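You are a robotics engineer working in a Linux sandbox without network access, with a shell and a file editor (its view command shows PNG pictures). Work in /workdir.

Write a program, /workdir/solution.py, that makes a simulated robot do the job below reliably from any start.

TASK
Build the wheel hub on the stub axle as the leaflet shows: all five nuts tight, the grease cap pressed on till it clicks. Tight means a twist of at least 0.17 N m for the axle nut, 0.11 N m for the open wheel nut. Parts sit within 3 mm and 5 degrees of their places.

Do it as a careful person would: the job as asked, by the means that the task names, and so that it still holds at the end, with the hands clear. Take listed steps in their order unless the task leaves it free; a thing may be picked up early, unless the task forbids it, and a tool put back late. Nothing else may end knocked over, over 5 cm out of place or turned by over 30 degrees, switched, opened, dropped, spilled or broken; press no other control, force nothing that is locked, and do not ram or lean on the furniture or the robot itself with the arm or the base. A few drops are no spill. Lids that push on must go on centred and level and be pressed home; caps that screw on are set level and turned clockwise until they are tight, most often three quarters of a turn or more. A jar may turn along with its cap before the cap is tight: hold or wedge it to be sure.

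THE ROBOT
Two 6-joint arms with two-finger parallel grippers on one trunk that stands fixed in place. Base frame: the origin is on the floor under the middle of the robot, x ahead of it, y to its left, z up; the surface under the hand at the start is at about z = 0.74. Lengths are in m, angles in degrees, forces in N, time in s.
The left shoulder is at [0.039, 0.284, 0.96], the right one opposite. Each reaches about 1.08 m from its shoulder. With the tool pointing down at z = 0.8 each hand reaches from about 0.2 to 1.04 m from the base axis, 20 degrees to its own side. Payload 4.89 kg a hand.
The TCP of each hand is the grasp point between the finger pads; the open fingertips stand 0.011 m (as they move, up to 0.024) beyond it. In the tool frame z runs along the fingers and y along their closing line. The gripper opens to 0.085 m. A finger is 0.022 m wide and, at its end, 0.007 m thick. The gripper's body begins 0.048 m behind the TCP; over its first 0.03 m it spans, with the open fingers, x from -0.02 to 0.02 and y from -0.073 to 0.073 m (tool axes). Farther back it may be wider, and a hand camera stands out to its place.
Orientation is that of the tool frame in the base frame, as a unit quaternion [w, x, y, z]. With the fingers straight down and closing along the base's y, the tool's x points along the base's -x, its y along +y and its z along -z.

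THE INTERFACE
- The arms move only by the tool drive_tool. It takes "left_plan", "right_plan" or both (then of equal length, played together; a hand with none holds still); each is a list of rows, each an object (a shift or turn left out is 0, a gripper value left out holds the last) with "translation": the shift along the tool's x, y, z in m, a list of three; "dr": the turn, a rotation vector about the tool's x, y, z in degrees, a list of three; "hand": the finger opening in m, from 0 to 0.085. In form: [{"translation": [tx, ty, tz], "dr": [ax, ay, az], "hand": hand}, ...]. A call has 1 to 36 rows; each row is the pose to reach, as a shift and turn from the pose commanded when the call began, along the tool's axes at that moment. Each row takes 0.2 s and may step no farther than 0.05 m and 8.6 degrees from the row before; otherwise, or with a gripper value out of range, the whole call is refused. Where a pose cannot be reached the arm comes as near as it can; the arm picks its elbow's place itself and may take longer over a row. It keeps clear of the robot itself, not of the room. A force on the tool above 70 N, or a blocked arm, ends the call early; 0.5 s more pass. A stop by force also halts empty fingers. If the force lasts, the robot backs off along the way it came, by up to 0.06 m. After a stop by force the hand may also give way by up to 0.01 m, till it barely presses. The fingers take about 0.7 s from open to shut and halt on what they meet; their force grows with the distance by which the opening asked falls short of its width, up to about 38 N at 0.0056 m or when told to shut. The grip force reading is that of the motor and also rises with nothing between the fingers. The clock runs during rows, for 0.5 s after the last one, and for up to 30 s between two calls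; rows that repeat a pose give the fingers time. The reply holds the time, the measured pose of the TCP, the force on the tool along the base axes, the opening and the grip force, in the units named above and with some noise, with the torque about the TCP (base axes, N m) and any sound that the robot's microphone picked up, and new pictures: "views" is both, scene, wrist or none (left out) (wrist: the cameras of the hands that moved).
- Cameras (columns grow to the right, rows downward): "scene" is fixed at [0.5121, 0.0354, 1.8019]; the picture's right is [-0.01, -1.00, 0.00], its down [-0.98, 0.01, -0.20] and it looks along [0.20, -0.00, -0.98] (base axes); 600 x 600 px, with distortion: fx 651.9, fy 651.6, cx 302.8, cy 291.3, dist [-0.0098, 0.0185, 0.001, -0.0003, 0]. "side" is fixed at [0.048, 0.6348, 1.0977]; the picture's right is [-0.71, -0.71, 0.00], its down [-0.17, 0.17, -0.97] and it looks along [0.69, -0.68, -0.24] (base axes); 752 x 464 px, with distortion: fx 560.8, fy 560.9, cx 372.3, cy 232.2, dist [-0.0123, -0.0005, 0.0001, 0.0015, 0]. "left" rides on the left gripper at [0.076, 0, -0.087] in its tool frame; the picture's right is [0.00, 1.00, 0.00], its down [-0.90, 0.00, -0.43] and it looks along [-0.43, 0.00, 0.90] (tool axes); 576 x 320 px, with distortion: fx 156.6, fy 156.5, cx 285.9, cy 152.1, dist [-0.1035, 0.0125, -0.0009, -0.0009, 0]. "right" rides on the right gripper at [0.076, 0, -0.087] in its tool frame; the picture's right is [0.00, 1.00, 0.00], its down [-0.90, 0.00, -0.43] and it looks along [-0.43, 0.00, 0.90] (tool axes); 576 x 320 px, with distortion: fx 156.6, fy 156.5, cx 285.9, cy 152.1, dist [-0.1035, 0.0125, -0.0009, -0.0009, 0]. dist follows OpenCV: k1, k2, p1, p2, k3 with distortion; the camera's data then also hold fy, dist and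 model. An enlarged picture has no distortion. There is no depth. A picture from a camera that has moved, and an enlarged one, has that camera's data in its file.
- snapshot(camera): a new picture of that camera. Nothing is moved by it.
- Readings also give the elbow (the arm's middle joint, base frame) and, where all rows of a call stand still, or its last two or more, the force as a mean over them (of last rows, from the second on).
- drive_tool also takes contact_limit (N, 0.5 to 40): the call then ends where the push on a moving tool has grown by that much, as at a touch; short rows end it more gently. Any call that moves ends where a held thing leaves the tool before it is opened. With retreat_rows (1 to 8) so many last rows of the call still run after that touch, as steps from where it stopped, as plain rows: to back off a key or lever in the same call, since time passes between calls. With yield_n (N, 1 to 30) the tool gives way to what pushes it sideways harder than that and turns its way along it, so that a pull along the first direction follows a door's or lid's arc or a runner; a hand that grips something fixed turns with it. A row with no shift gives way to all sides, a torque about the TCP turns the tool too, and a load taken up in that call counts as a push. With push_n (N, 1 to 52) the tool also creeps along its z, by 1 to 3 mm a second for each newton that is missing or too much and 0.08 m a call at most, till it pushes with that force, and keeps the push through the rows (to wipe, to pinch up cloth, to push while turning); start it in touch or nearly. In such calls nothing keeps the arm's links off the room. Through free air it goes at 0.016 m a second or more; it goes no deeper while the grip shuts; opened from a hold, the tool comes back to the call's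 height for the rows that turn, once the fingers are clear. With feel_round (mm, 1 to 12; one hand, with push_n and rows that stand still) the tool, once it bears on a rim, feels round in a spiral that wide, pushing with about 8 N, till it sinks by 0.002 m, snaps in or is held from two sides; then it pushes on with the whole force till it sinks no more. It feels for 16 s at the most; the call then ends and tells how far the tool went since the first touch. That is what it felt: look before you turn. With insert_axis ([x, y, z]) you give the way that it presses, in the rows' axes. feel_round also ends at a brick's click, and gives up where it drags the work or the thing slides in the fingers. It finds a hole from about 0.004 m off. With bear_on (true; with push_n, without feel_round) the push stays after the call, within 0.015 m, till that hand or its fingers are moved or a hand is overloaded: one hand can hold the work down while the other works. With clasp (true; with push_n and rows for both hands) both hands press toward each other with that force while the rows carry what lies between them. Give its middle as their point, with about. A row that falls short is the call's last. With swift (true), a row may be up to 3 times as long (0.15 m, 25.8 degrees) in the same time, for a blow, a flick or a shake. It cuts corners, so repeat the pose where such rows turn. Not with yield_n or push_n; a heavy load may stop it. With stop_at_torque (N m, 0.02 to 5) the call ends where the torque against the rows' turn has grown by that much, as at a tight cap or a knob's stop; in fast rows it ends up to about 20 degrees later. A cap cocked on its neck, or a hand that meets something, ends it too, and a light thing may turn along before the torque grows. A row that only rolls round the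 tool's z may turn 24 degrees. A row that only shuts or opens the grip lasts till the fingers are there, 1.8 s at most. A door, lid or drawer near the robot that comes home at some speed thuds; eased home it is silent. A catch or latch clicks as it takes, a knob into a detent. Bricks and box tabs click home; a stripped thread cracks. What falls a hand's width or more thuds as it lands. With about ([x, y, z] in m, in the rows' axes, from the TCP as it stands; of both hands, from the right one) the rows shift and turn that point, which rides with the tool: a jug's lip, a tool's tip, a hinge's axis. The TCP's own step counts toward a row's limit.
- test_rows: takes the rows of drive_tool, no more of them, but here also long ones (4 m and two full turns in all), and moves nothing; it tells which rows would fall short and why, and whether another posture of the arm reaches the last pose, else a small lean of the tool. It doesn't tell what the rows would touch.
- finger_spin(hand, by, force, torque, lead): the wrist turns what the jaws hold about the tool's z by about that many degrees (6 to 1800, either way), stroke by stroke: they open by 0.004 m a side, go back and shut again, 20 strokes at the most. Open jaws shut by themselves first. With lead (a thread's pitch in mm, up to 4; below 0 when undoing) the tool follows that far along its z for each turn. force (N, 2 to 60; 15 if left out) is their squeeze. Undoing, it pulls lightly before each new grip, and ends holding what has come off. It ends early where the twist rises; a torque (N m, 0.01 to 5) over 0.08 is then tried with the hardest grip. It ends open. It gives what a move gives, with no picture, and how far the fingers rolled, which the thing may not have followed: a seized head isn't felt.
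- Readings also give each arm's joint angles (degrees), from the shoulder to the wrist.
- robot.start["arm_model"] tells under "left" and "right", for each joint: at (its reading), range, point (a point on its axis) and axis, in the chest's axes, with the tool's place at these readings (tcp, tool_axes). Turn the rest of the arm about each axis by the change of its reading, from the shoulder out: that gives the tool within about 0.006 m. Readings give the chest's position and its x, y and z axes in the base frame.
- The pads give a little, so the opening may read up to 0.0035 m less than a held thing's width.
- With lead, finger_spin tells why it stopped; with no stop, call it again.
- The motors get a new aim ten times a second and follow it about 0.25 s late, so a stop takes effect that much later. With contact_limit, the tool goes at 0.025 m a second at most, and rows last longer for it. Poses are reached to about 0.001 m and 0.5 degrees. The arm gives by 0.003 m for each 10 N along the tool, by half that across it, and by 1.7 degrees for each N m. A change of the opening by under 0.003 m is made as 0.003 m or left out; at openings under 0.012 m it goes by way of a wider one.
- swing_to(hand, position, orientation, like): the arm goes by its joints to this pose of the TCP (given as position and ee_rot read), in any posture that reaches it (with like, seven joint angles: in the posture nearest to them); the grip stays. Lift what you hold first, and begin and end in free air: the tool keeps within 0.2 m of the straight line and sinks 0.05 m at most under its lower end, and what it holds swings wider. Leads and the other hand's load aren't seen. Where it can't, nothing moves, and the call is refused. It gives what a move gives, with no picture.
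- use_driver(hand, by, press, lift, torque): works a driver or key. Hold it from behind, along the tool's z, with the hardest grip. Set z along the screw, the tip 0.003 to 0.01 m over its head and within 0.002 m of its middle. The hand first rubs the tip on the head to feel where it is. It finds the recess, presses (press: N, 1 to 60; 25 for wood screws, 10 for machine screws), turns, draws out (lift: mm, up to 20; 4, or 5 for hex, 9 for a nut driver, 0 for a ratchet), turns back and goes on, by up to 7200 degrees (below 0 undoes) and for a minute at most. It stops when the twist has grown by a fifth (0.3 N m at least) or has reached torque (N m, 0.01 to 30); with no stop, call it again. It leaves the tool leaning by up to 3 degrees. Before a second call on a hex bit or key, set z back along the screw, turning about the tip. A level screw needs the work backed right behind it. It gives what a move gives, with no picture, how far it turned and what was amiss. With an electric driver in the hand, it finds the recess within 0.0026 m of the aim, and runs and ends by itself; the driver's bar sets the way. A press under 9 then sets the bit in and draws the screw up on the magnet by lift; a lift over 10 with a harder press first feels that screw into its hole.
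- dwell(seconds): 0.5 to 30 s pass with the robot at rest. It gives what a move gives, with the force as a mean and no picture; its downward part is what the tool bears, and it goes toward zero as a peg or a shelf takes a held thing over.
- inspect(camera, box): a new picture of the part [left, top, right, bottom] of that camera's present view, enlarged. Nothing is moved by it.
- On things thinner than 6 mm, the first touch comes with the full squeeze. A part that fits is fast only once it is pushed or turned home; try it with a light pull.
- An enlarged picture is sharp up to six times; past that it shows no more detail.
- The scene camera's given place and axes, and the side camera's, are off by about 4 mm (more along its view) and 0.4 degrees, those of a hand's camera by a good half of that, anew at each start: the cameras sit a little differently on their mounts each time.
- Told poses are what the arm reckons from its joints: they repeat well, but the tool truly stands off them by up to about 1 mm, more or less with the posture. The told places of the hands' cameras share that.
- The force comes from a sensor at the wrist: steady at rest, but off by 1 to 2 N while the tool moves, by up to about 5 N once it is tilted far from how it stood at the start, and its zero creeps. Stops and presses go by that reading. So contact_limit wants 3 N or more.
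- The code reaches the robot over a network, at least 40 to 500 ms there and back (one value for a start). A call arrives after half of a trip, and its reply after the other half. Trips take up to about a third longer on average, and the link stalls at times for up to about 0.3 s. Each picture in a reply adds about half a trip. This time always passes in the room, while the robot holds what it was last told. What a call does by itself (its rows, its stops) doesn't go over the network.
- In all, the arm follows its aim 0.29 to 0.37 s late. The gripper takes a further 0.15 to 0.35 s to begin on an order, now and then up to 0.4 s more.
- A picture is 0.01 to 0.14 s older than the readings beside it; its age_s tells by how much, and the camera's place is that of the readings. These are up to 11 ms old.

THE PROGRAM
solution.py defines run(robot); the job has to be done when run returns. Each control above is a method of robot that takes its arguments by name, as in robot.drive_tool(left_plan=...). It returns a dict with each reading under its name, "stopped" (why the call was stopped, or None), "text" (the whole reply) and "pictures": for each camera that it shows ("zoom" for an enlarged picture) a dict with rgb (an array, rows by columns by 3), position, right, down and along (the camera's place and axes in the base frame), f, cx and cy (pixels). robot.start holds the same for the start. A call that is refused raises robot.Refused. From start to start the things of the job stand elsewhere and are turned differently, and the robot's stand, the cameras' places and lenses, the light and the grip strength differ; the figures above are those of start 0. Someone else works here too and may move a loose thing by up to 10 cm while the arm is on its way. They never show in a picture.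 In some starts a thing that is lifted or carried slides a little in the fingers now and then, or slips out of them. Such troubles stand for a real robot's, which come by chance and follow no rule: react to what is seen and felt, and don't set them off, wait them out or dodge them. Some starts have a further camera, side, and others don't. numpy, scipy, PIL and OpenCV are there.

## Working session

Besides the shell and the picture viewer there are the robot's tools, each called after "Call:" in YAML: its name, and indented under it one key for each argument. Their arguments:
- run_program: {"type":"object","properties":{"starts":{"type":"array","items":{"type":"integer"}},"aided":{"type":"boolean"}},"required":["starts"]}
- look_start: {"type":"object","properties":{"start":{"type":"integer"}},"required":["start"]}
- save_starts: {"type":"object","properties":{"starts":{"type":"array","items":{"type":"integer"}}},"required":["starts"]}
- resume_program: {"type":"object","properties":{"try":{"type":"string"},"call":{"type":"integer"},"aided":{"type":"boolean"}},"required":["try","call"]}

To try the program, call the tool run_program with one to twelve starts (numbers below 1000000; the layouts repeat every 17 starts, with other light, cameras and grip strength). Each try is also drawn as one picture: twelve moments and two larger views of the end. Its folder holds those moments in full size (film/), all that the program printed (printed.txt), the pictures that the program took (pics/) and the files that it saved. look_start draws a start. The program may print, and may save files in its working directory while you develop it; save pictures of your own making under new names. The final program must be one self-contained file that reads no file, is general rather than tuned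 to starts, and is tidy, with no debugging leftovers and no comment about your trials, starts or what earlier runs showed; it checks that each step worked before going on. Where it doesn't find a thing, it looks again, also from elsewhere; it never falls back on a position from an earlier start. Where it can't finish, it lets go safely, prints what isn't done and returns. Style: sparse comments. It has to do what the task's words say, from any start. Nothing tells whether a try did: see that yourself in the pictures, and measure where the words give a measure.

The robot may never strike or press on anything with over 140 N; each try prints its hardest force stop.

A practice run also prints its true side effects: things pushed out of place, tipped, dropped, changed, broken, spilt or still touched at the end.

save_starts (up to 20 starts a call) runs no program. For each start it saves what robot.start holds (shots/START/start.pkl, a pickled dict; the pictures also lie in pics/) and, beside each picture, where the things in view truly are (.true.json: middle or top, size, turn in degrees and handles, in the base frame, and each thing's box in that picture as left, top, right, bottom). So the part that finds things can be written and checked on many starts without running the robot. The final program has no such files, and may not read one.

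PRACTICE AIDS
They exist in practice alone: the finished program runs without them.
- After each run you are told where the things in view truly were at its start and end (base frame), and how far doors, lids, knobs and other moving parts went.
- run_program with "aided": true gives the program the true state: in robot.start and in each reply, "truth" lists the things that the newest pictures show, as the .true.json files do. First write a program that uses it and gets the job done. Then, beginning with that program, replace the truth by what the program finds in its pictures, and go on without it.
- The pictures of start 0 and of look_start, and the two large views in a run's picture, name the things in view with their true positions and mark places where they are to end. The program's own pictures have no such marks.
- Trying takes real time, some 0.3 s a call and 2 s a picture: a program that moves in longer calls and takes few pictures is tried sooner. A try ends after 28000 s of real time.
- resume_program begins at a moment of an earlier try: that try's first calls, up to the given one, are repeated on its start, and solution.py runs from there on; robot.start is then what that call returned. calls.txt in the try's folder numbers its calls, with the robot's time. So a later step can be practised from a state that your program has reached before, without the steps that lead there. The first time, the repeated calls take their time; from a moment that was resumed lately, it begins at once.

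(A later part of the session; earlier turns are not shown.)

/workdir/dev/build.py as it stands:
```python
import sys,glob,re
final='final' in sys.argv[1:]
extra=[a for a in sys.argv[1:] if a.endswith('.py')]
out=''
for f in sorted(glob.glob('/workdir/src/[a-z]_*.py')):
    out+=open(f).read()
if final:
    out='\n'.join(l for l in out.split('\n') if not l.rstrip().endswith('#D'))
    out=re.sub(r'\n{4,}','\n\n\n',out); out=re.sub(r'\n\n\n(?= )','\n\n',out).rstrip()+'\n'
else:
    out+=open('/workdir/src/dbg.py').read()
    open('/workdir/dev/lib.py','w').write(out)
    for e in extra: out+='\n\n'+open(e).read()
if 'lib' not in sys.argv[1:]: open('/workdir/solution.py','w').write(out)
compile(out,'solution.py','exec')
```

```bash
cd /workdir; cat src/e_job.py
```

```text
TRAVEL_HEIGHT = 0.125
WORKPLACE = np.array([(-0.15, -0.3), (0, 0.3)])
ATTEMPTS = 10


class Handler:
    """Finds the parts and brings them to the fitter, the hand that puts them on."""

    def __init__(self, robot):
        readings = dict(robot.start)
        self.hands = [Hand(robot, readings, side) for side in ('left', 'right')]
        self.fitter = self.hands[0]
        self.scene = robot.start['pictures'].get('scene') or robot.snapshot(camera='scene')['pictures']['scene']
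        self.scene_error = np.zeros(3)
        self.bench, self.candidates, self.first_tiles = Bench(), [], []

    def nearer_to(self, p):
        return min(self.hands, key=lambda hand: gap(p, hand.base))

    def travel(self, hand, p, R, opening=None):
        """Up, across over everything on the table, and gently down."""
        if p is not hand.rest:
            self.park(*(other for other in self.hands if other is not hand))
        start, end = self.crossing(hand, p, R)
        if gap(start, end) < 0.003 and np.linalg.norm(rotvec_of(R.T @ hand.aim.R)) < 0.05:
            start = end = p + UP * max(0, hand.aim.p[2] - p[2])
        if start[2] > hand.aim.p[2] + MM and not hand.move(start, step=0.015):
            raise Setback('the hand was stopped on its way up')
        for q, T in self.route(hand, end, R):
            if not hand.move(q, T, opening=opening):
                raise Setback('the hand was stopped on its way across')
        if end[2] > p[2] + MM and not hand.move(p, R, 0.005, contact_limit=8):
            raise Setback('the hand met something on its way down')

    def crossing(self, hand, p, R):
        """The ends of the way across; a load bound for the table is kept low if nothing tall is between."""
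        hull, bench = hand.hull, self.bench
        for height in (0.07 if bench.left_over(HUB) else 0.05, TRAVEL_HEIGHT):
            start, end = (q + UP * max(0, bench.level + height - q[2] - (hull @ T[2]).min())
                          for q, T in ((hand.aim.p, hand.aim.R), (p, R)))
            lift = start - hand.aim.p
            if hand.load and end[2] > p[2] + MM and clearance(np.vstack(
                    [q + lift + hull @ T.T for q, T in hand.rows(end - lift, R, 0.015)]), bench.around()) > 0.015:
                break
        return start, end

    def route(self, hand, p, R):
        """The straight way, or one that bends toward the robot to pass the leaflet."""
        rows, hull = hand.rows(p, R, 0.03), hand.hull[::5]
        tent = 1 - np.abs(np.linspace(-1, 1, len(rows) + 1)[1:])
        for bend in (0, 0.04, 0.08, 0.12, 0.16):
            swept = np.vstack([q - (bend * s, 0, 0) + hull @ T.T for s, (q, T) in zip(tent, rows)])
            if not self.bench.leaflet or clearance(swept, [self.bench.leaflet]) > 0.005:
                q, T = rows[(len(rows) - 1) // 2]
                return [(q - (bend, 0, 0), T), (p, R)] if bend else [(p, R)]
        return [(p, R)]

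    def park(self, *hands):
        for hand in hands:
            if gap(hand.aim.p, hand.rest) > 0.02:
                self.travel(hand, hand.rest, attitude(0), OPEN)

    def scene_pictures(self):
        """The whole bench from the scene camera, then its enlarged parts."""
        self.park(*self.hands)
        eye, axes = np.array(self.scene['position']), camera_axes(self.scene)
        pixels = raw_pixels(self.scene, eye, axes, lattice(0.025, *AREA[1]) + AREA[0])
        boxes = [[0, 0, *self.scene['rgb'].shape[1::-1]]] + tile_boxes(self.scene, pixels)
        return [self.fitter.call('inspect', camera='scene', box=box)['pictures']['zoom'] for box in boxes]

    def scene_view(self, picture):
        return View(picture, np.array(picture['position']) - self.scene_error, camera_axes(picture))

    def hand_views(self, middle):
        """The bench from the hands' cameras, one viewpoint after another."""
        for turn, (x, y) in product((0, 150), ((-0.05, -0.12), (-0.05, 0.16), (-0.1, -0.35), (0.1, 0))):
            p = middle + (x, y * self.fitter.sign, 0.2)
            hand = self.fitter if self.fitter.reaches(p) else self.nearer_to(p)
            while not hand.reaches(p):
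                p -= 0.02 * unit(p - hand.base)
            self.travel(hand, p, attitude(hand.heading(p) + turn), OPEN)
            region = lattice(0.02, 0.16, 0.16) + np.r_[p[:2], self.bench.level]
            yield from (hand.view(box=box) for box in tile_boxes(hand.lens, hand.pixels(region)))

    def find_axle(self, whole):
        """Finds the stub axle, and has the hand best placed for it and the hub measure it from close by."""
        views = chain([whole], self.hand_views(AREA[0]))
        axle = next(filter(None, (self.bench.find_large(view, AXLE, 90) for view in views)), None)
        if not axle:
            raise Setback('the stub axle is not to be seen')
        hub = self.bench.find_large(whole, HUB, 90) or axle
        able = [hand for hand in self.hands if hand.reaches(axle.p + UP * 0.19)] or [self.nearer_to(axle.p)]
        hand = self.fitter = min(able, key=lambda hand: gap(hub.p, hand.base))
        hand = self.fitter = other_fitter(self)  #D
        for height, margin in ((0.19, 0.03), (0.17, 0.004)):
            self.travel(hand, axle.p + UP * height, attitude(hand.heading(axle.p)), OPEN)
            view = hand.view_of(axle, margin)
            axle = view.refine(axle, margin, 10, height_spread=0.004, lean_spread=0.1)
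            log('axle', axle); view.draw([axle], f'{count()}_axle')  #D
            if axle.match < 0.6:
                raise Setback('the stub axle is not where it was seen')
        return Body(AXLE, axle.p, about_z(axle.yaw))

    def calibrate(self, hand):
        """Tries one background after another until the hand's camera shows the fingers well."""
        for x, y in ((0.62, 0.2), (0.66, 0.05), (0.56, 0.1)):
            if hand.calibrate() > 0.93:
                return
            self.travel(hand, np.array([x, y * hand.sign, TABLE + 0.2]), attitude(0), OPEN)
        if not hand.calibrate():
            raise Setback(f'the {hand.side} camera does not show the fingers well')

    def prepare(self):
        """Calibrates the hands' cameras on the fingers and the scene camera on the axle, and takes stock."""
        bench = self.bench
        for hand in self.hands:
            self.calibrate(hand)
        pictures = self.scene_pictures()
        whole = self.scene_view(pictures[0])
        keep(whole)  #D
        bench.leaflet = bench.find_large(whole, LEAFLET, 70, LEAFLET_AREA)
        bench.axle = self.find_axle(whole)
        bench.level = bench.axle.p[2]
        shown = whole.fit(whole.refine(bench.axle, 0.03, 0), 0.015, (0.1, 0.1, 5))
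        if shown.match > 0.6:
            self.scene_error += shown.p - bench.axle.p
        bench.leaflet = bench.leaflet and self.scene_view(pictures[0]).refine(bench.leaflet, 0.02, 0, height_spread=0.004)
        log('scene error', self.scene_error * 1000, shown, bench.leaflet)  #D
        self.survey(pictures)
        places = np.array([b.p[:2] for b in bench.loose if b.match > SURE] + list(bench.axle.p[:2] + WORKPLACE))
        bench.extent = places.min(0), places.max(0)

    def survey(self, pictures=None):
        """Takes stock with the scene camera; what stands nowhere is sought on its side where something is new."""
        bench = self.bench
        whole, *tiles = pictures or self.scene_pictures()
        for k, p in enumerate([whole] + tiles): keep(self.scene_view(p), f's{k}')  #D
        bench.loose, bench.blocked = [], []
        if bench.hub:
            bench.follow_hub(self.scene_view(tile) for tile in tiles)
        hub = bench.find_large(self.scene_view(whole), HUB, 90) if bench.left_over(HUB) else None
        poses = [standing(shape) for shape in PARTS if shape is not HUB and bench.left_over(shape)]
        found = [b for tile in tiles for b in bench.spot(self.scene_view(tile), poses)] + ([hub] if hub else [])
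        bench.take_stock(found)
        poses = [fallen(shape) for shape in bench.unfound() for fallen in (lying, upside_down)]
        if any(poses):
            for tile, earlier in zip(tiles, self.first_tiles):
                found += bench.spot(self.scene_view(tile), poses, self.scene_view(earlier))
            bench.take_stock(found)
        self.candidates, self.first_tiles = found, self.first_tiles or tiles

    def search_for(self, shape):
        """Looks from the hands for a part that the scene camera misses."""
        bench = self.bench
        for view in self.hand_views(bench.axle.p):
            self.candidates += (list(filter(None, [bench.find_large(view, HUB, 90)])) if shape is HUB
                                else bench.spot(view, [standing(shape), lying(shape), upside_down(shape)]))
            bench.take_stock(self.candidates)
            if any(b.shape is shape and bench.trust(b) > SURE for b in bench.loose):
                break

    def look_at(self, hand, part):
        """Measures a loose part with the hand's camera, however it stands or lies."""
        bench, shape, margin = self.bench, part.shape, 0.014
        view, others = hand.view_of(part, margin), bench.fixtures
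        bench.loose.remove(part)
        place = bench.ground(part.middle[None])[0]
        places = [place, np.r_[place[:2], bench.level + PEG_SHOULDER]] if shape is WASHER else [place]
        fits = [view.refine(Body(shape, p), margin, 90, others) for p in places]
        fits += [view.refine(b.shifted(place), margin, 0, others) for b in upside_down(shape)]
        for poses, spread in ((lying(shape), 1), (leaning(shape), 10)):
            if poses and max(b.match for b in fits) < 0.88:
                start = view.search([b.shifted(place) for b in poses], lattice(1.5 * MM, margin, margin), 1.5 * MM, others)
                fits.append(view.fit(start[0], 0.006, (spread, spread, 10), others, (12, 8, 5, 3, 2, 2)))
        seen = max(fits, key=lambda b: b.match)
        log('look', part, '->', seen, [round(b.match, 2) for b in fits]); view.draw([seen], f'{count()}_{shape.name}', others)  #D
        if seen.match < 0.62:
            bench.phantoms.append(part)
            raise Setback(f'the {shape.name} is not where it was seen')
        bench.loose.append(seen)
        return seen

    def pick(self, hand, part, to_mount):
        """Takes a loose part after a close look; tells whether there was room to."""
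        bench, shape = self.bench, part.shape
        grip = bench.grip(hand, part, to_mount)[0]
        for _ in range(3):
            if grip is None:
                return False
            log('grip', grip, f'room {grip.room*1000:.1f}')  #D
            rise = UP * (part.highest + 0.035 + fingertip(shape.width) - grip.p[2])
            self.travel(hand, grip.p + bench.way_out(grip, part) + rise, grip.R, grip.shape.opening)
            part = self.look_at(hand, part)
            grip = bench.grip(hand, part, to_mount)[0]
            if grip and (np.linalg.norm(rotvec_of(grip.R.T @ hand.aim.R)) < np.radians(25)
                         and gap(grip.p + bench.way_out(grip, part), hand.aim.p) < 0.03):
                break
        else:
            return False
        out = bench.way_out(grip, part)
        hand.move(grip.p + out + rise, grip.R, 0.01, grip.shape.opening, contact_limit=8)
        if hand.move(grip.p + out, grip.R, 0.005, contact_limit=8) and out.any():
            hand.move(grip.p, grip.R, 0.005, contact_limit=8)
        if np.linalg.norm(hand.tool.p - grip.p) > (0.007 if shape is WASHER else 0.004):
            raise Setback(f'something is in the way at the {shape.name}')
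        hand.shut()
        widest = 2 * shape.radius if shape.sides and part.tilt > 8 else shape.width
        if not shape.width - 0.0035 < hand.width < widest + 0.002:
            raise Setback(f'the fingers did not close squarely on the {shape.name}')
        bench.loose.remove(part)
        hand.load = part.shifted(-hand.tool.R[:, 1] * hand.tool.local(part.middle)[1]).relative_to(hand.tool)
        if out.any() and not hand.move(grip.p + out + UP * 0.006, step=0.005, contact_limit=10):
            raise Setback(f'the {shape.name} catches under the flange')
        return True

    def set_down(self, hand):
        """Stands the load on a free place where the fitter can take it squarely."""
        bench, shape = self.bench, hand.load.shape
        for place in bench.free_places(shape, hand.tool.p, self.fitter)[:150]:
            pose = bench.roomiest(hand, [hand.holding(place, yaw) for yaw in range(0, 360, 20)])[0]
            if pose:
                bench.blocked.append(place)
                self.travel(hand, pose.p + UP * 0.035, pose.R)
                if hand.move(pose.p - UP * 0.012, pose.R, 0.004, contact_limit=5) or hand.tool.p[2] > pose.p[2] + 0.012:
                    raise Setback(f'the {shape.name} does not come to rest on the table')
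                bench.blocked.pop()
                break
        else:
            hand.move(hand.aim.p + UP * (bench.level - hand.held.lowest - 0.006), step=0.004, contact_limit=5)
        held = hand.held
        hand.release()
        settled = held.turned(turned(swing(held.axis, UP))) if held.tilt < 30 else held
        bench.loose.append(settled.resting_on(np.r_[held.middle[:2], bench.level]))

    def shift(self, part):
        """Moves a part, or else what is in its way, to where the fitter can take it squarely."""
        bench, hands = self.bench, self.hands
        for thing in [part] + bench.hindrances(hands, part):
            costs = [bench.grip(hand, thing, False)[1] for hand in hands]
            if min(costs) < np.inf:
                hand = hands[np.argmin(costs)]
                if thing is not part:
                    bench.blocked += [part.middle, thing.middle]
                if self.pick(hand, thing, False):
                    self.set_down(hand)
                return
        bench.phantoms.append(part)
        raise Setback(f'neither hand gets at the {part.shape.name}')

    def fetch(self, shape):
        """Ends with a part of that shape in the fitter's fingers."""
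        bench = self.bench
        needed = SURE if sum(b.shape is shape for b in bench.phantoms) % 3 == 2 else DOUBTFUL
        if not any(b.shape is shape and bench.trust(b) > needed for b in bench.loose):
            self.search_for(shape)
        for _ in range(6):
            parts = [b for b in bench.loose if b.shape is shape]
            if not parts:
                break
            costs = [bench.grip(self.fitter, b, True)[1] for b in parts]
            cost, part = min(zip(costs, parts),
                             key=lambda pair: (bench.trust(pair[1]) < SURE, pair[0], gap(pair[1].p, self.fitter.base)))
            if cost == np.inf:
                self.shift(part)
            elif self.pick(self.fitter, part, True):
                return
        raise Setback(f'no {shape.name} is at hand')

    def let_go(self):
        """Empties the hands, setting down what they carry."""
        for hand in self.hands:
            if hand.load:
                self.set_down(hand)
            elif hand.width < OPEN - 0.003:
                hand.release()
```

```bash
cd /workdir; cat src/f_build.py src/dbg.py
```

```text
CAP_SEAT = 84 * MM


class Builder(Handler):
    """Puts the parts on in the leaflet's order; heights are those of undersides, over the table."""

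    def attempt(self, step, *arguments):
        """Runs a step, and after a setback looks the bench over and runs it again."""
        for tries in range(ATTEMPTS):
            try:
                if tries:
                    self.let_go()
                    if self.bench.extent:
                        self.survey()
                return step(*arguments, again=tries > 0)
            except Setback as setback:
                log('SETBACK', setback); print('setback:', setback); dump_state(self, 'setback')  #D
                if tries == ATTEMPTS - 1:
                    raise

    def start(self, again):
        self.prepare()

    def seat(self, shape, height):
        """A part's place on the axle; the hub's studs stand over the corners of the plate."""
        axle = self.bench.axle
        return Body(shape, axle.p + UP * height, about_z(axle.yaw + 45))

    def on_spindle(self, seat, rise, margin=0.002):
        """The part as the fitter's camera shows it at its seat or up to rise above; None if it isn't there."""
        view, others = self.fitter.view_of(seat, margin + 0.004, rise), self.bench.fixtures
        step = max(0.8 * MM, view.metres_per_pixel(seat.p))
        shifts = lattice(step, margin, margin, rise / 2 + 0.002) + UP * rise / 2
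        poses = yaws(seat, seat.shape.period, np.degrees(1.5 * step / seat.shape.radius))
        needed = 0.7 if seat.shape in (BEARING, SPACER) else 0.57
        cocked = [seat.turned(turned(about_z(a) @ [np.radians(5), 0, 0])) for a in range(0, 360, 45)]
        for trials in ([(poses, shifts), (poses, lattice(step / 2, MM, MM))], [(cocked, shifts)]):
            starts = [view.search(*trial, step, others)[0] for trial in trials]
            seen = max((view.fit(start, (0.001, 0.001, 0.003), (2, 2, 8), others, reaches)
                        for start in starts for reaches in ((6, 4, 3, 2, 2), (2, 2, 2))), key=lambda b: b.match)
            log('spindle', seen, f'off {(seen.p - seat.p) * 1000}'); view.draw([seen], f'{count()}_on', others)  #D
            if seen.match > needed and gap(seen.p, seat.p) < margin + 0.002:
                return seen
            if seat.shape is not BEARING:
                break
        return None

    def look_over(self, spindle, seat, margin=0.002, opening=OPEN):
        """Looks for a part anywhere on a spindle, from a second side if need be."""
        hand, tip = self.fitter, spindle.p + UP * spindle.shape.height
        for turn in (0, 60):
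            self.travel(hand, tip + UP * 0.057, attitude(hand.heading(tip) + turn), opening)
            seen = self.on_spindle(seat, tip[2] - seat.p[2], margin)
            if seen:
                return seen
        return None

    def bring_over(self, p, yaw):
        """Carries the load to the spindle at p and measures it there."""
        hand = self.fitter
        pose = hand.holding(np.r_[p[:2], self.bench.level + TRAVEL_HEIGHT], yaw)
        self.travel(hand, pose.p, pose.R)
        hand.look_at_load()

    def lower(self, tip, yaw, bottom, home):
        """Slides the load over the spindle's tip until it bears, which has to be below home."""
        hand = self.fitter
        pose = hand.holding(tip + UP * 0.004, yaw)
        hand.move(pose.p + UP * 0.004, pose.R, 0.005, contact_limit=8)
        hand.move(pose.p, pose.R, 0.002, contact_limit=8)
        for spiral in (2, 3, 4, None):
            hand.move(np.r_[pose.p[:2], hand.tool.p[2] - hand.held.lowest + bottom - 0.004], pose.R, 0.002,
                      contact_limit=6)
            log('lowered', hand.held, 'off', (hand.held.middle - tip)[:2] * 1000, f'lowest {(hand.held.lowest - self.bench.level) * 1000:.1f}')  #D
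            if hand.held.lowest < home:
                return
            if spiral:
                borne = hand.tool.p[2]
                hand.stay(3, push_n=10, feel_round=spiral)
                if hand.tool.p[2] < borne - 0.0015:
                    pose.p = hand.tool.p
                else:
                    hand.move(np.r_[pose.p[:2], borne + 0.002], pose.R, 0.002)
        raise Setback(f'the {hand.load.shape.name} jams on its way down')

    def put_on_axle(self, seat, home):
        hand, axle = self.fitter, self.bench.axle.p
        self.fetch(seat.shape)
        yaw = hand.heading(axle)
        if seat.shape is HUB:
            yaw += wrapped(seat.yaw - hand.load.carried_by(hand.holding(axle, yaw)).yaw, HUB.period)
        self.bring_over(axle, yaw)
        self.lower(axle + UP * AXLE.height, yaw, seat.p[2], axle[2] + home)

    def tamp(self, part, seat, force):
        """Presses down a ring that hangs on the axle, with one fingertip on its high side."""
        hand, opening = self.fitter, 0.046 if part.shape is HUB else 0.024
        heading = hand.heading(seat.p)
        R = attitude(heading + wrapped(bearing_of(part.axis) + 90 - heading, 180))
        top = seat.p + UP * (part.shape.height + fingertip(opening))
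        self.travel(hand, top + UP * (part.p[2] - seat.p[2] + 0.01), R, opening)
        hand.move(top - UP * 0.006, R, 0.002, contact_limit=force)

    def mount(self, shape, height, home, again):
        seat = self.seat(shape, height)
        if not (again and self.look_over(self.bench.axle, seat)):
            self.put_on_axle(seat, home)
            self.fitter.release()
        for play, force in ((0.0018, 12), (0.0025, 20), (0.003, 30), (0.003, None)):
            seen = self.look_over(self.bench.axle, seat)
            if seen and seen.p[2] < seat.p[2] + play and seen.tilt < 2:
                self.bench.fitted.append(Body(shape, seat.p, about_z(seen.yaw)))
                return
            if not (seen and force):
                raise Setback(f'the {shape.name} is not in its seat')
            self.tamp(seen, seat, force)

    def clear_round_axle(self, again):
        """Moves away what the hub's flange would cover."""
        bench = self.bench
        for _ in range(5):
            self.survey()
            covered = [b for b in bench.loose if b.shape not in (HUB, PEG, WASHER) and bench.trust(b) > DOUBTFUL
                       and gap(b.middle, bench.axle.p) < ASIDE + b.shape.radius - 0.005]
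            if not covered:
                return
            for part in covered:
                if part in bench.loose:
                    self.shift(part)
        raise Setback('there is no room round the axle')

    def take_flats(self, nut):
        """Sets the open fingers squarely round a nut on its thread."""
        hand, shape = self.fitter, nut.shape
        p = nut.middle + UP * (shape.grip_height - shape.height / 2 + fingertip(shape.width))
        now = hand.angles(hand.aim.p, hand.aim.R)[0]
        yaw = now + wrapped(nut.yaw + 30 - now, 60)
        yaw -= 60 * np.sign(yaw - hand.heading(p)) * (abs(yaw - hand.heading(p)) > 150)
        if hand.width < shape.width + PLAY - 0.003:
            hand.stay(1, shape.width + PLAY)
        if not hand.move(p, attitude(yaw), 0.004, contact_limit=8):
            raise Setback(f'the fingers met something round the {shape.name}')

    def twist(self, torque):
        """Turns the gripped nut on by degrees; tells whether it stood that twist."""
        hand = self.fitter
        rest = np.mean([hand.stay(1)[f'{hand.side}_wrist_torque'][2] for _ in range(3)])
        hand.shut()
        p, (yaw, lean), twists = hand.aim.p, hand.angles(hand.aim.p, hand.aim.R), [0]
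        for k in range(1, 20):
            hand.drive([(p, attitude(yaw - k, lean))] * 2)
            twists.append(hand.reading('wrist_torque')[2] - rest)
            if min(twists[-2:]) > torque or twists[-1] > 1.4 * torque:
                break
        else:
            k = None
        log('twists', np.array(twists), 'rest', rest)  #D
        hand.release()
        return k is not None

    def tighten(self, seat, torque, moved=lambda p: None):
        """Runs down the nut between the fingers, and returns it once it is seated and tight."""
        hand, shape = self.fitter, seat.shape
        for _ in range(10):
            hand.load = None
            reply = hand.call('finger_spin', hand=hand.side, by=1800, lead=1.5, torque=0.8 * torque)
            hand.aim = hand.tool
            nut = self.on_spindle(seat, 0.022, 0.004)
            if not nut:
                raise Setback(f'the {shape.name} is no longer on its thread')
            seat.p[:2] = nut.p[:2]
            moved(nut.p)
            self.take_flats(nut)
            if 'twist' in str(reply['stopped']):
                if nut.p[2] > seat.p[2] + 0.0025:
                    raise Setback(f'the {shape.name} binds before its seat')
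                if self.twist(torque):
                    return nut
        raise Setback(f'the {shape.name} does not come tight')

    def fasten_axle_nut(self, again):
        seat = self.seat(AXLE_NUT, 93.5 * MM)
        seen = again and self.look_over(self.bench.axle, seat)
        if seen:
            self.take_flats(seen)
        else:
            self.put_on_axle(seat.shifted(UP * 9 * MM), 106 * MM)
        self.bench.fitted.append(self.tighten(seat, 0.26))

    def press_cap(self, again):
        hand, seat = self.fitter, self.seat(CAP, CAP_SEAT)
        if not (again and self.look_over(self.bench.axle, seat)):
            hand.sounds.clear()
            self.put_on_axle(seat, 89 * MM)
            hand.release()
        top = seat.p + UP * (CAP.height + fingertip(0))
        self.travel(hand, top + UP * 0.012, attitude(hand.heading(top)))
        hand.shut()
        hand.move(top - UP * 0.003, step=0.002, contact_limit=5)
        for force in (15, 25, 35, 45, 52):
            if any('snap' in sound or 'click' in sound for sound in hand.sounds):
                break
            hand.stay(8, push_n=force)
        clicked = any('snap' in sound or 'click' in sound for sound in hand.sounds)
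        seen = self.look_over(self.bench.axle, seat)
        if not (clicked and seen and seen.p[2] < seat.p[2] + 0.003):
            raise Setback('the grease cap has not clicked home')
        self.bench.fitted.append(seat)

    def spin_hub(self, yaw):
        """Turns the hub to that yaw by its cap, in strokes too short to mix up the studs."""
        hand, bench = self.fitter, self.bench
        p = bench.axle.p + UP * (CAP_SEAT + CAP.grip_height + fingertip(CAP.width))
        heading = hand.heading(p)
        for _ in range(7):
            self.travel(hand, p + UP * 0.05, attitude(heading), CAP.width + PLAY)
            if not bench.follow_hub([hand.view_of(bench.hub, 0.004)]):
                raise Setback('the hub is not to be seen')
            turn = np.clip(wrapped(yaw - bench.hub.yaw), -30, 30)
            if abs(turn) < 2:
                return
            if not hand.move(p, step=0.004, contact_limit=8):
                raise Setback('the fingers met something round the grease cap')
            hand.shut()
            hand.drive([(p, attitude(heading + a)) for a in np.linspace(0, turn, 3 + int(abs(turn)))])
            hand.release()
            bench.turn_hub(0, bench.hub.p + about_z(turn) @ bench.hub.R[:, 0])
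        raise Setback('the hub does not turn')

    def square_hub(self, again):
        yaw = self.bench.hub.yaw
        self.spin_hub(yaw + wrapped(self.seat(HUB, 0).yaw - yaw, HUB.period))

    def fasten_wheel_nut(self, number, again):
        hand, bench = self.fitter, self.bench
        stud = studs_of(bench.hub)[number]
        if not hand.reaches(stud.p + UP * 0.075):
            aside = wrapped(stud.yaw - bearing_of(bench.axle.p - hand.base))
            self.spin_hub(bench.hub.yaw + np.copysign(90, aside))
            stud = studs_of(bench.hub)[number]
        yaw = hand.heading(stud.p) + wrapped(stud.yaw - hand.heading(stud.p), 180)
        seen = again and self.look_over(stud, Body(WHEEL_NUT, stud.p), 0.012, WHEEL_NUT.width + PLAY)
        if seen:
            hand.move(np.r_[seen.p[:2], hand.aim.p[2]])
            self.take_flats(seen)
        else:
            self.fetch(WHEEL_NUT)
            self.bring_over(stud.p, yaw)
            view, others = hand.view_of(stud, 0.014), [hand.held] + [b for b in bench.fitted if b.shape is CAP]
            seen = view.refine(stud, 0.012, 0, others, 0.0005, 0.1)
            log('stud', stud, '->', seen); view.draw([seen], f'{count()}_stud', others)  #D
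            if seen.match < 0.55:
                raise Setback('the stud is not where it was')
            bench.turn_hub(number, seen.p)
            self.lower(seen.p + UP * STUD.height, yaw, stud.p[2] + 0.01, stud.p[2] + 0.015)
        seat = Body(WHEEL_NUT, np.r_[seen.p[:2], stud.p[2] + 0.0017])
        bench.fitted.append(self.tighten(seat, 0.22, lambda p: bench.turn_hub(number, p)))

    def clear_hands(self, again):
        self.let_go()
        self.park(*self.hands)


def run(robot):
    builder = Builder(robot)
    steps = [('finding the parts', builder.start),
             ('inner bearing', builder.mount, BEARING, 40 * MM, 70 * MM),
             ('spacer', builder.mount, SPACER, 54 * MM, 70 * MM),
             ('making room for the hub', builder.clear_round_axle),
             ('hub', builder.mount, HUB, 40 * MM, 45 * MM),
             ('outer bearing', builder.mount, BEARING, 76 * MM, 89 * MM),
             ('washer', builder.mount, WASHER, 90 * MM, 100 * MM),
             ('axle nut', builder.fasten_axle_nut),
             ('grease cap', builder.press_cap)]
    steps += [(f'wheel nut {k + 1}', builder.fasten_wheel_nut, number) for k, number in enumerate((0, 2, 1, 3))]
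    steps += [('turning the hub as the leaflet shows', builder.square_hub)]
    steps = hook(builder, steps)  #D
    try:
        while steps:
            log('=====', steps[0][0]); dump_state(builder, steps[0][0])  #D
            builder.attempt(*steps[0][1:])
            steps.pop(0)
    except Setback as setback:
        print(f'Not done: {", ".join(step[0] for step in steps)} ({setback}).')
    try:
        builder.attempt(builder.clear_hands)
    except Setback as setback:
        print(f'The hands are not clear: {setback}.')


import pickle
np.set_printoptions(suppress=True, precision=2, linewidth=200)
_N = [0]
def count(): return f'{_N[0]:04d}'
_LOG = []
def out(*a):
    if not _LOG: _LOG.append(open('log.txt', 'w'))
    print(*a, file=_LOG[0], flush=True)
def log(*a): out('   ', *a)
def keep(view, tag=''):
    s = dict(rgb=cv2.imencode('.png', view.rgb)[1], f=view.f, cx=view.centre[0], cy=view.centre[1], eye=view.eye, axes=view.axes)
    if hasattr(view, 'tool'): s.update(p=view.tool.p, R=view.tool.R, w=view.tool.shape.half * 2e-3)
    pickle.dump(s, open(f'view_{count()}{tag}.pkl', 'wb'))
def trace(h, name, a, r):
    _N[0] += 1
    if name == 'inspect': return
    opts = {k: v for k, v in a.items() if 'plan' not in k}
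    plan = a.get(h.side + '_plan')
    extra = [l for l in r['text'].split('\n') if not l.startswith(('time', 'left_', 'right_', 'chest', 'left joints allow', 'right joints allow'))]
    if name == 'test_rows':
        out(f'[{_N[0]}] test_rows', r['text'][:200]); return
    t = h.tool; yaw, lean = h.angles(t.p, t.R)
    out(f'[{_N[0]}] {r.get("time")} {h.side[0].upper()} {name[:6]}', f'n{len(plan)}' if plan else '', f'h{plan[-1]["hand"]*1000:.0f}' if plan and 'hand' in plan[-1] else '', opts or '', (t.p * 1000).round(1), f'yaw {yaw:.1f}', np.degrees(lean[:2]).round(1),
          'F', np.array(r.get(h.side + '_mean force', h.reading('force'))).round(1), 'T', h.reading('wrist_torque'), f'w {h.width*1000:.1f} g {h.reading("gripper_force")}', ' | '.join(extra).replace('the force on the tool changed by as much as was asked', 'CONTACT').split('; the commanded')[0])

def hook(builder, steps): return steps
def other_fitter(B): return B.fitter
def _pack(b): return b and (b.shape.name if b.shape else None, b.p, b.R, b.match)
def _unpack(t): return t and Body(next((v for v in globals().values() if isinstance(v, Shape) and v.name == t[0]), None), *t[1:])
def dump_state(B, tag):
    b = B.bench
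    pickle.dump(dict(tag=tag, level=b.level, extent=b.extent, axle=_pack(b.axle), leaflet=_pack(b.leaflet), loose=[_pack(x) for x in b.loose], fitted=[_pack(x) for x in b.fitted],
        err=B.scene_error, hands=[(_pack(h.mount), _pack(h.load)) for h in B.hands]), open(f'state_{count()}.pkl', 'wb'))
def load_state(B, path):
    s = pickle.load(open(path, 'rb')); b = B.bench
    b.level, b.extent, b.axle, b.leaflet = s['level'], s['extent'], _unpack(s['axle']), _unpack(s['leaflet'])
    b.loose, b.fitted, B.scene_error = [_unpack(x) for x in s['loose']], [_unpack(x) for x in s['fitted']], s['err']
    if hasattr(B, 'hands'):
        for h, (m, l) in zip(B.hands, s['hands']): h.mount, h.load = _unpack(m), _unpack(l)
```

```bash
cd /workdir; python3 dev/build.py && grep -n "other_fitter\|def hook" solution.py
```

```text
1050:        hand = self.fitter = other_fitter(self)  #D
1549:def hook(builder, steps): return steps
1550:def other_fitter(B): return B.fitter
```

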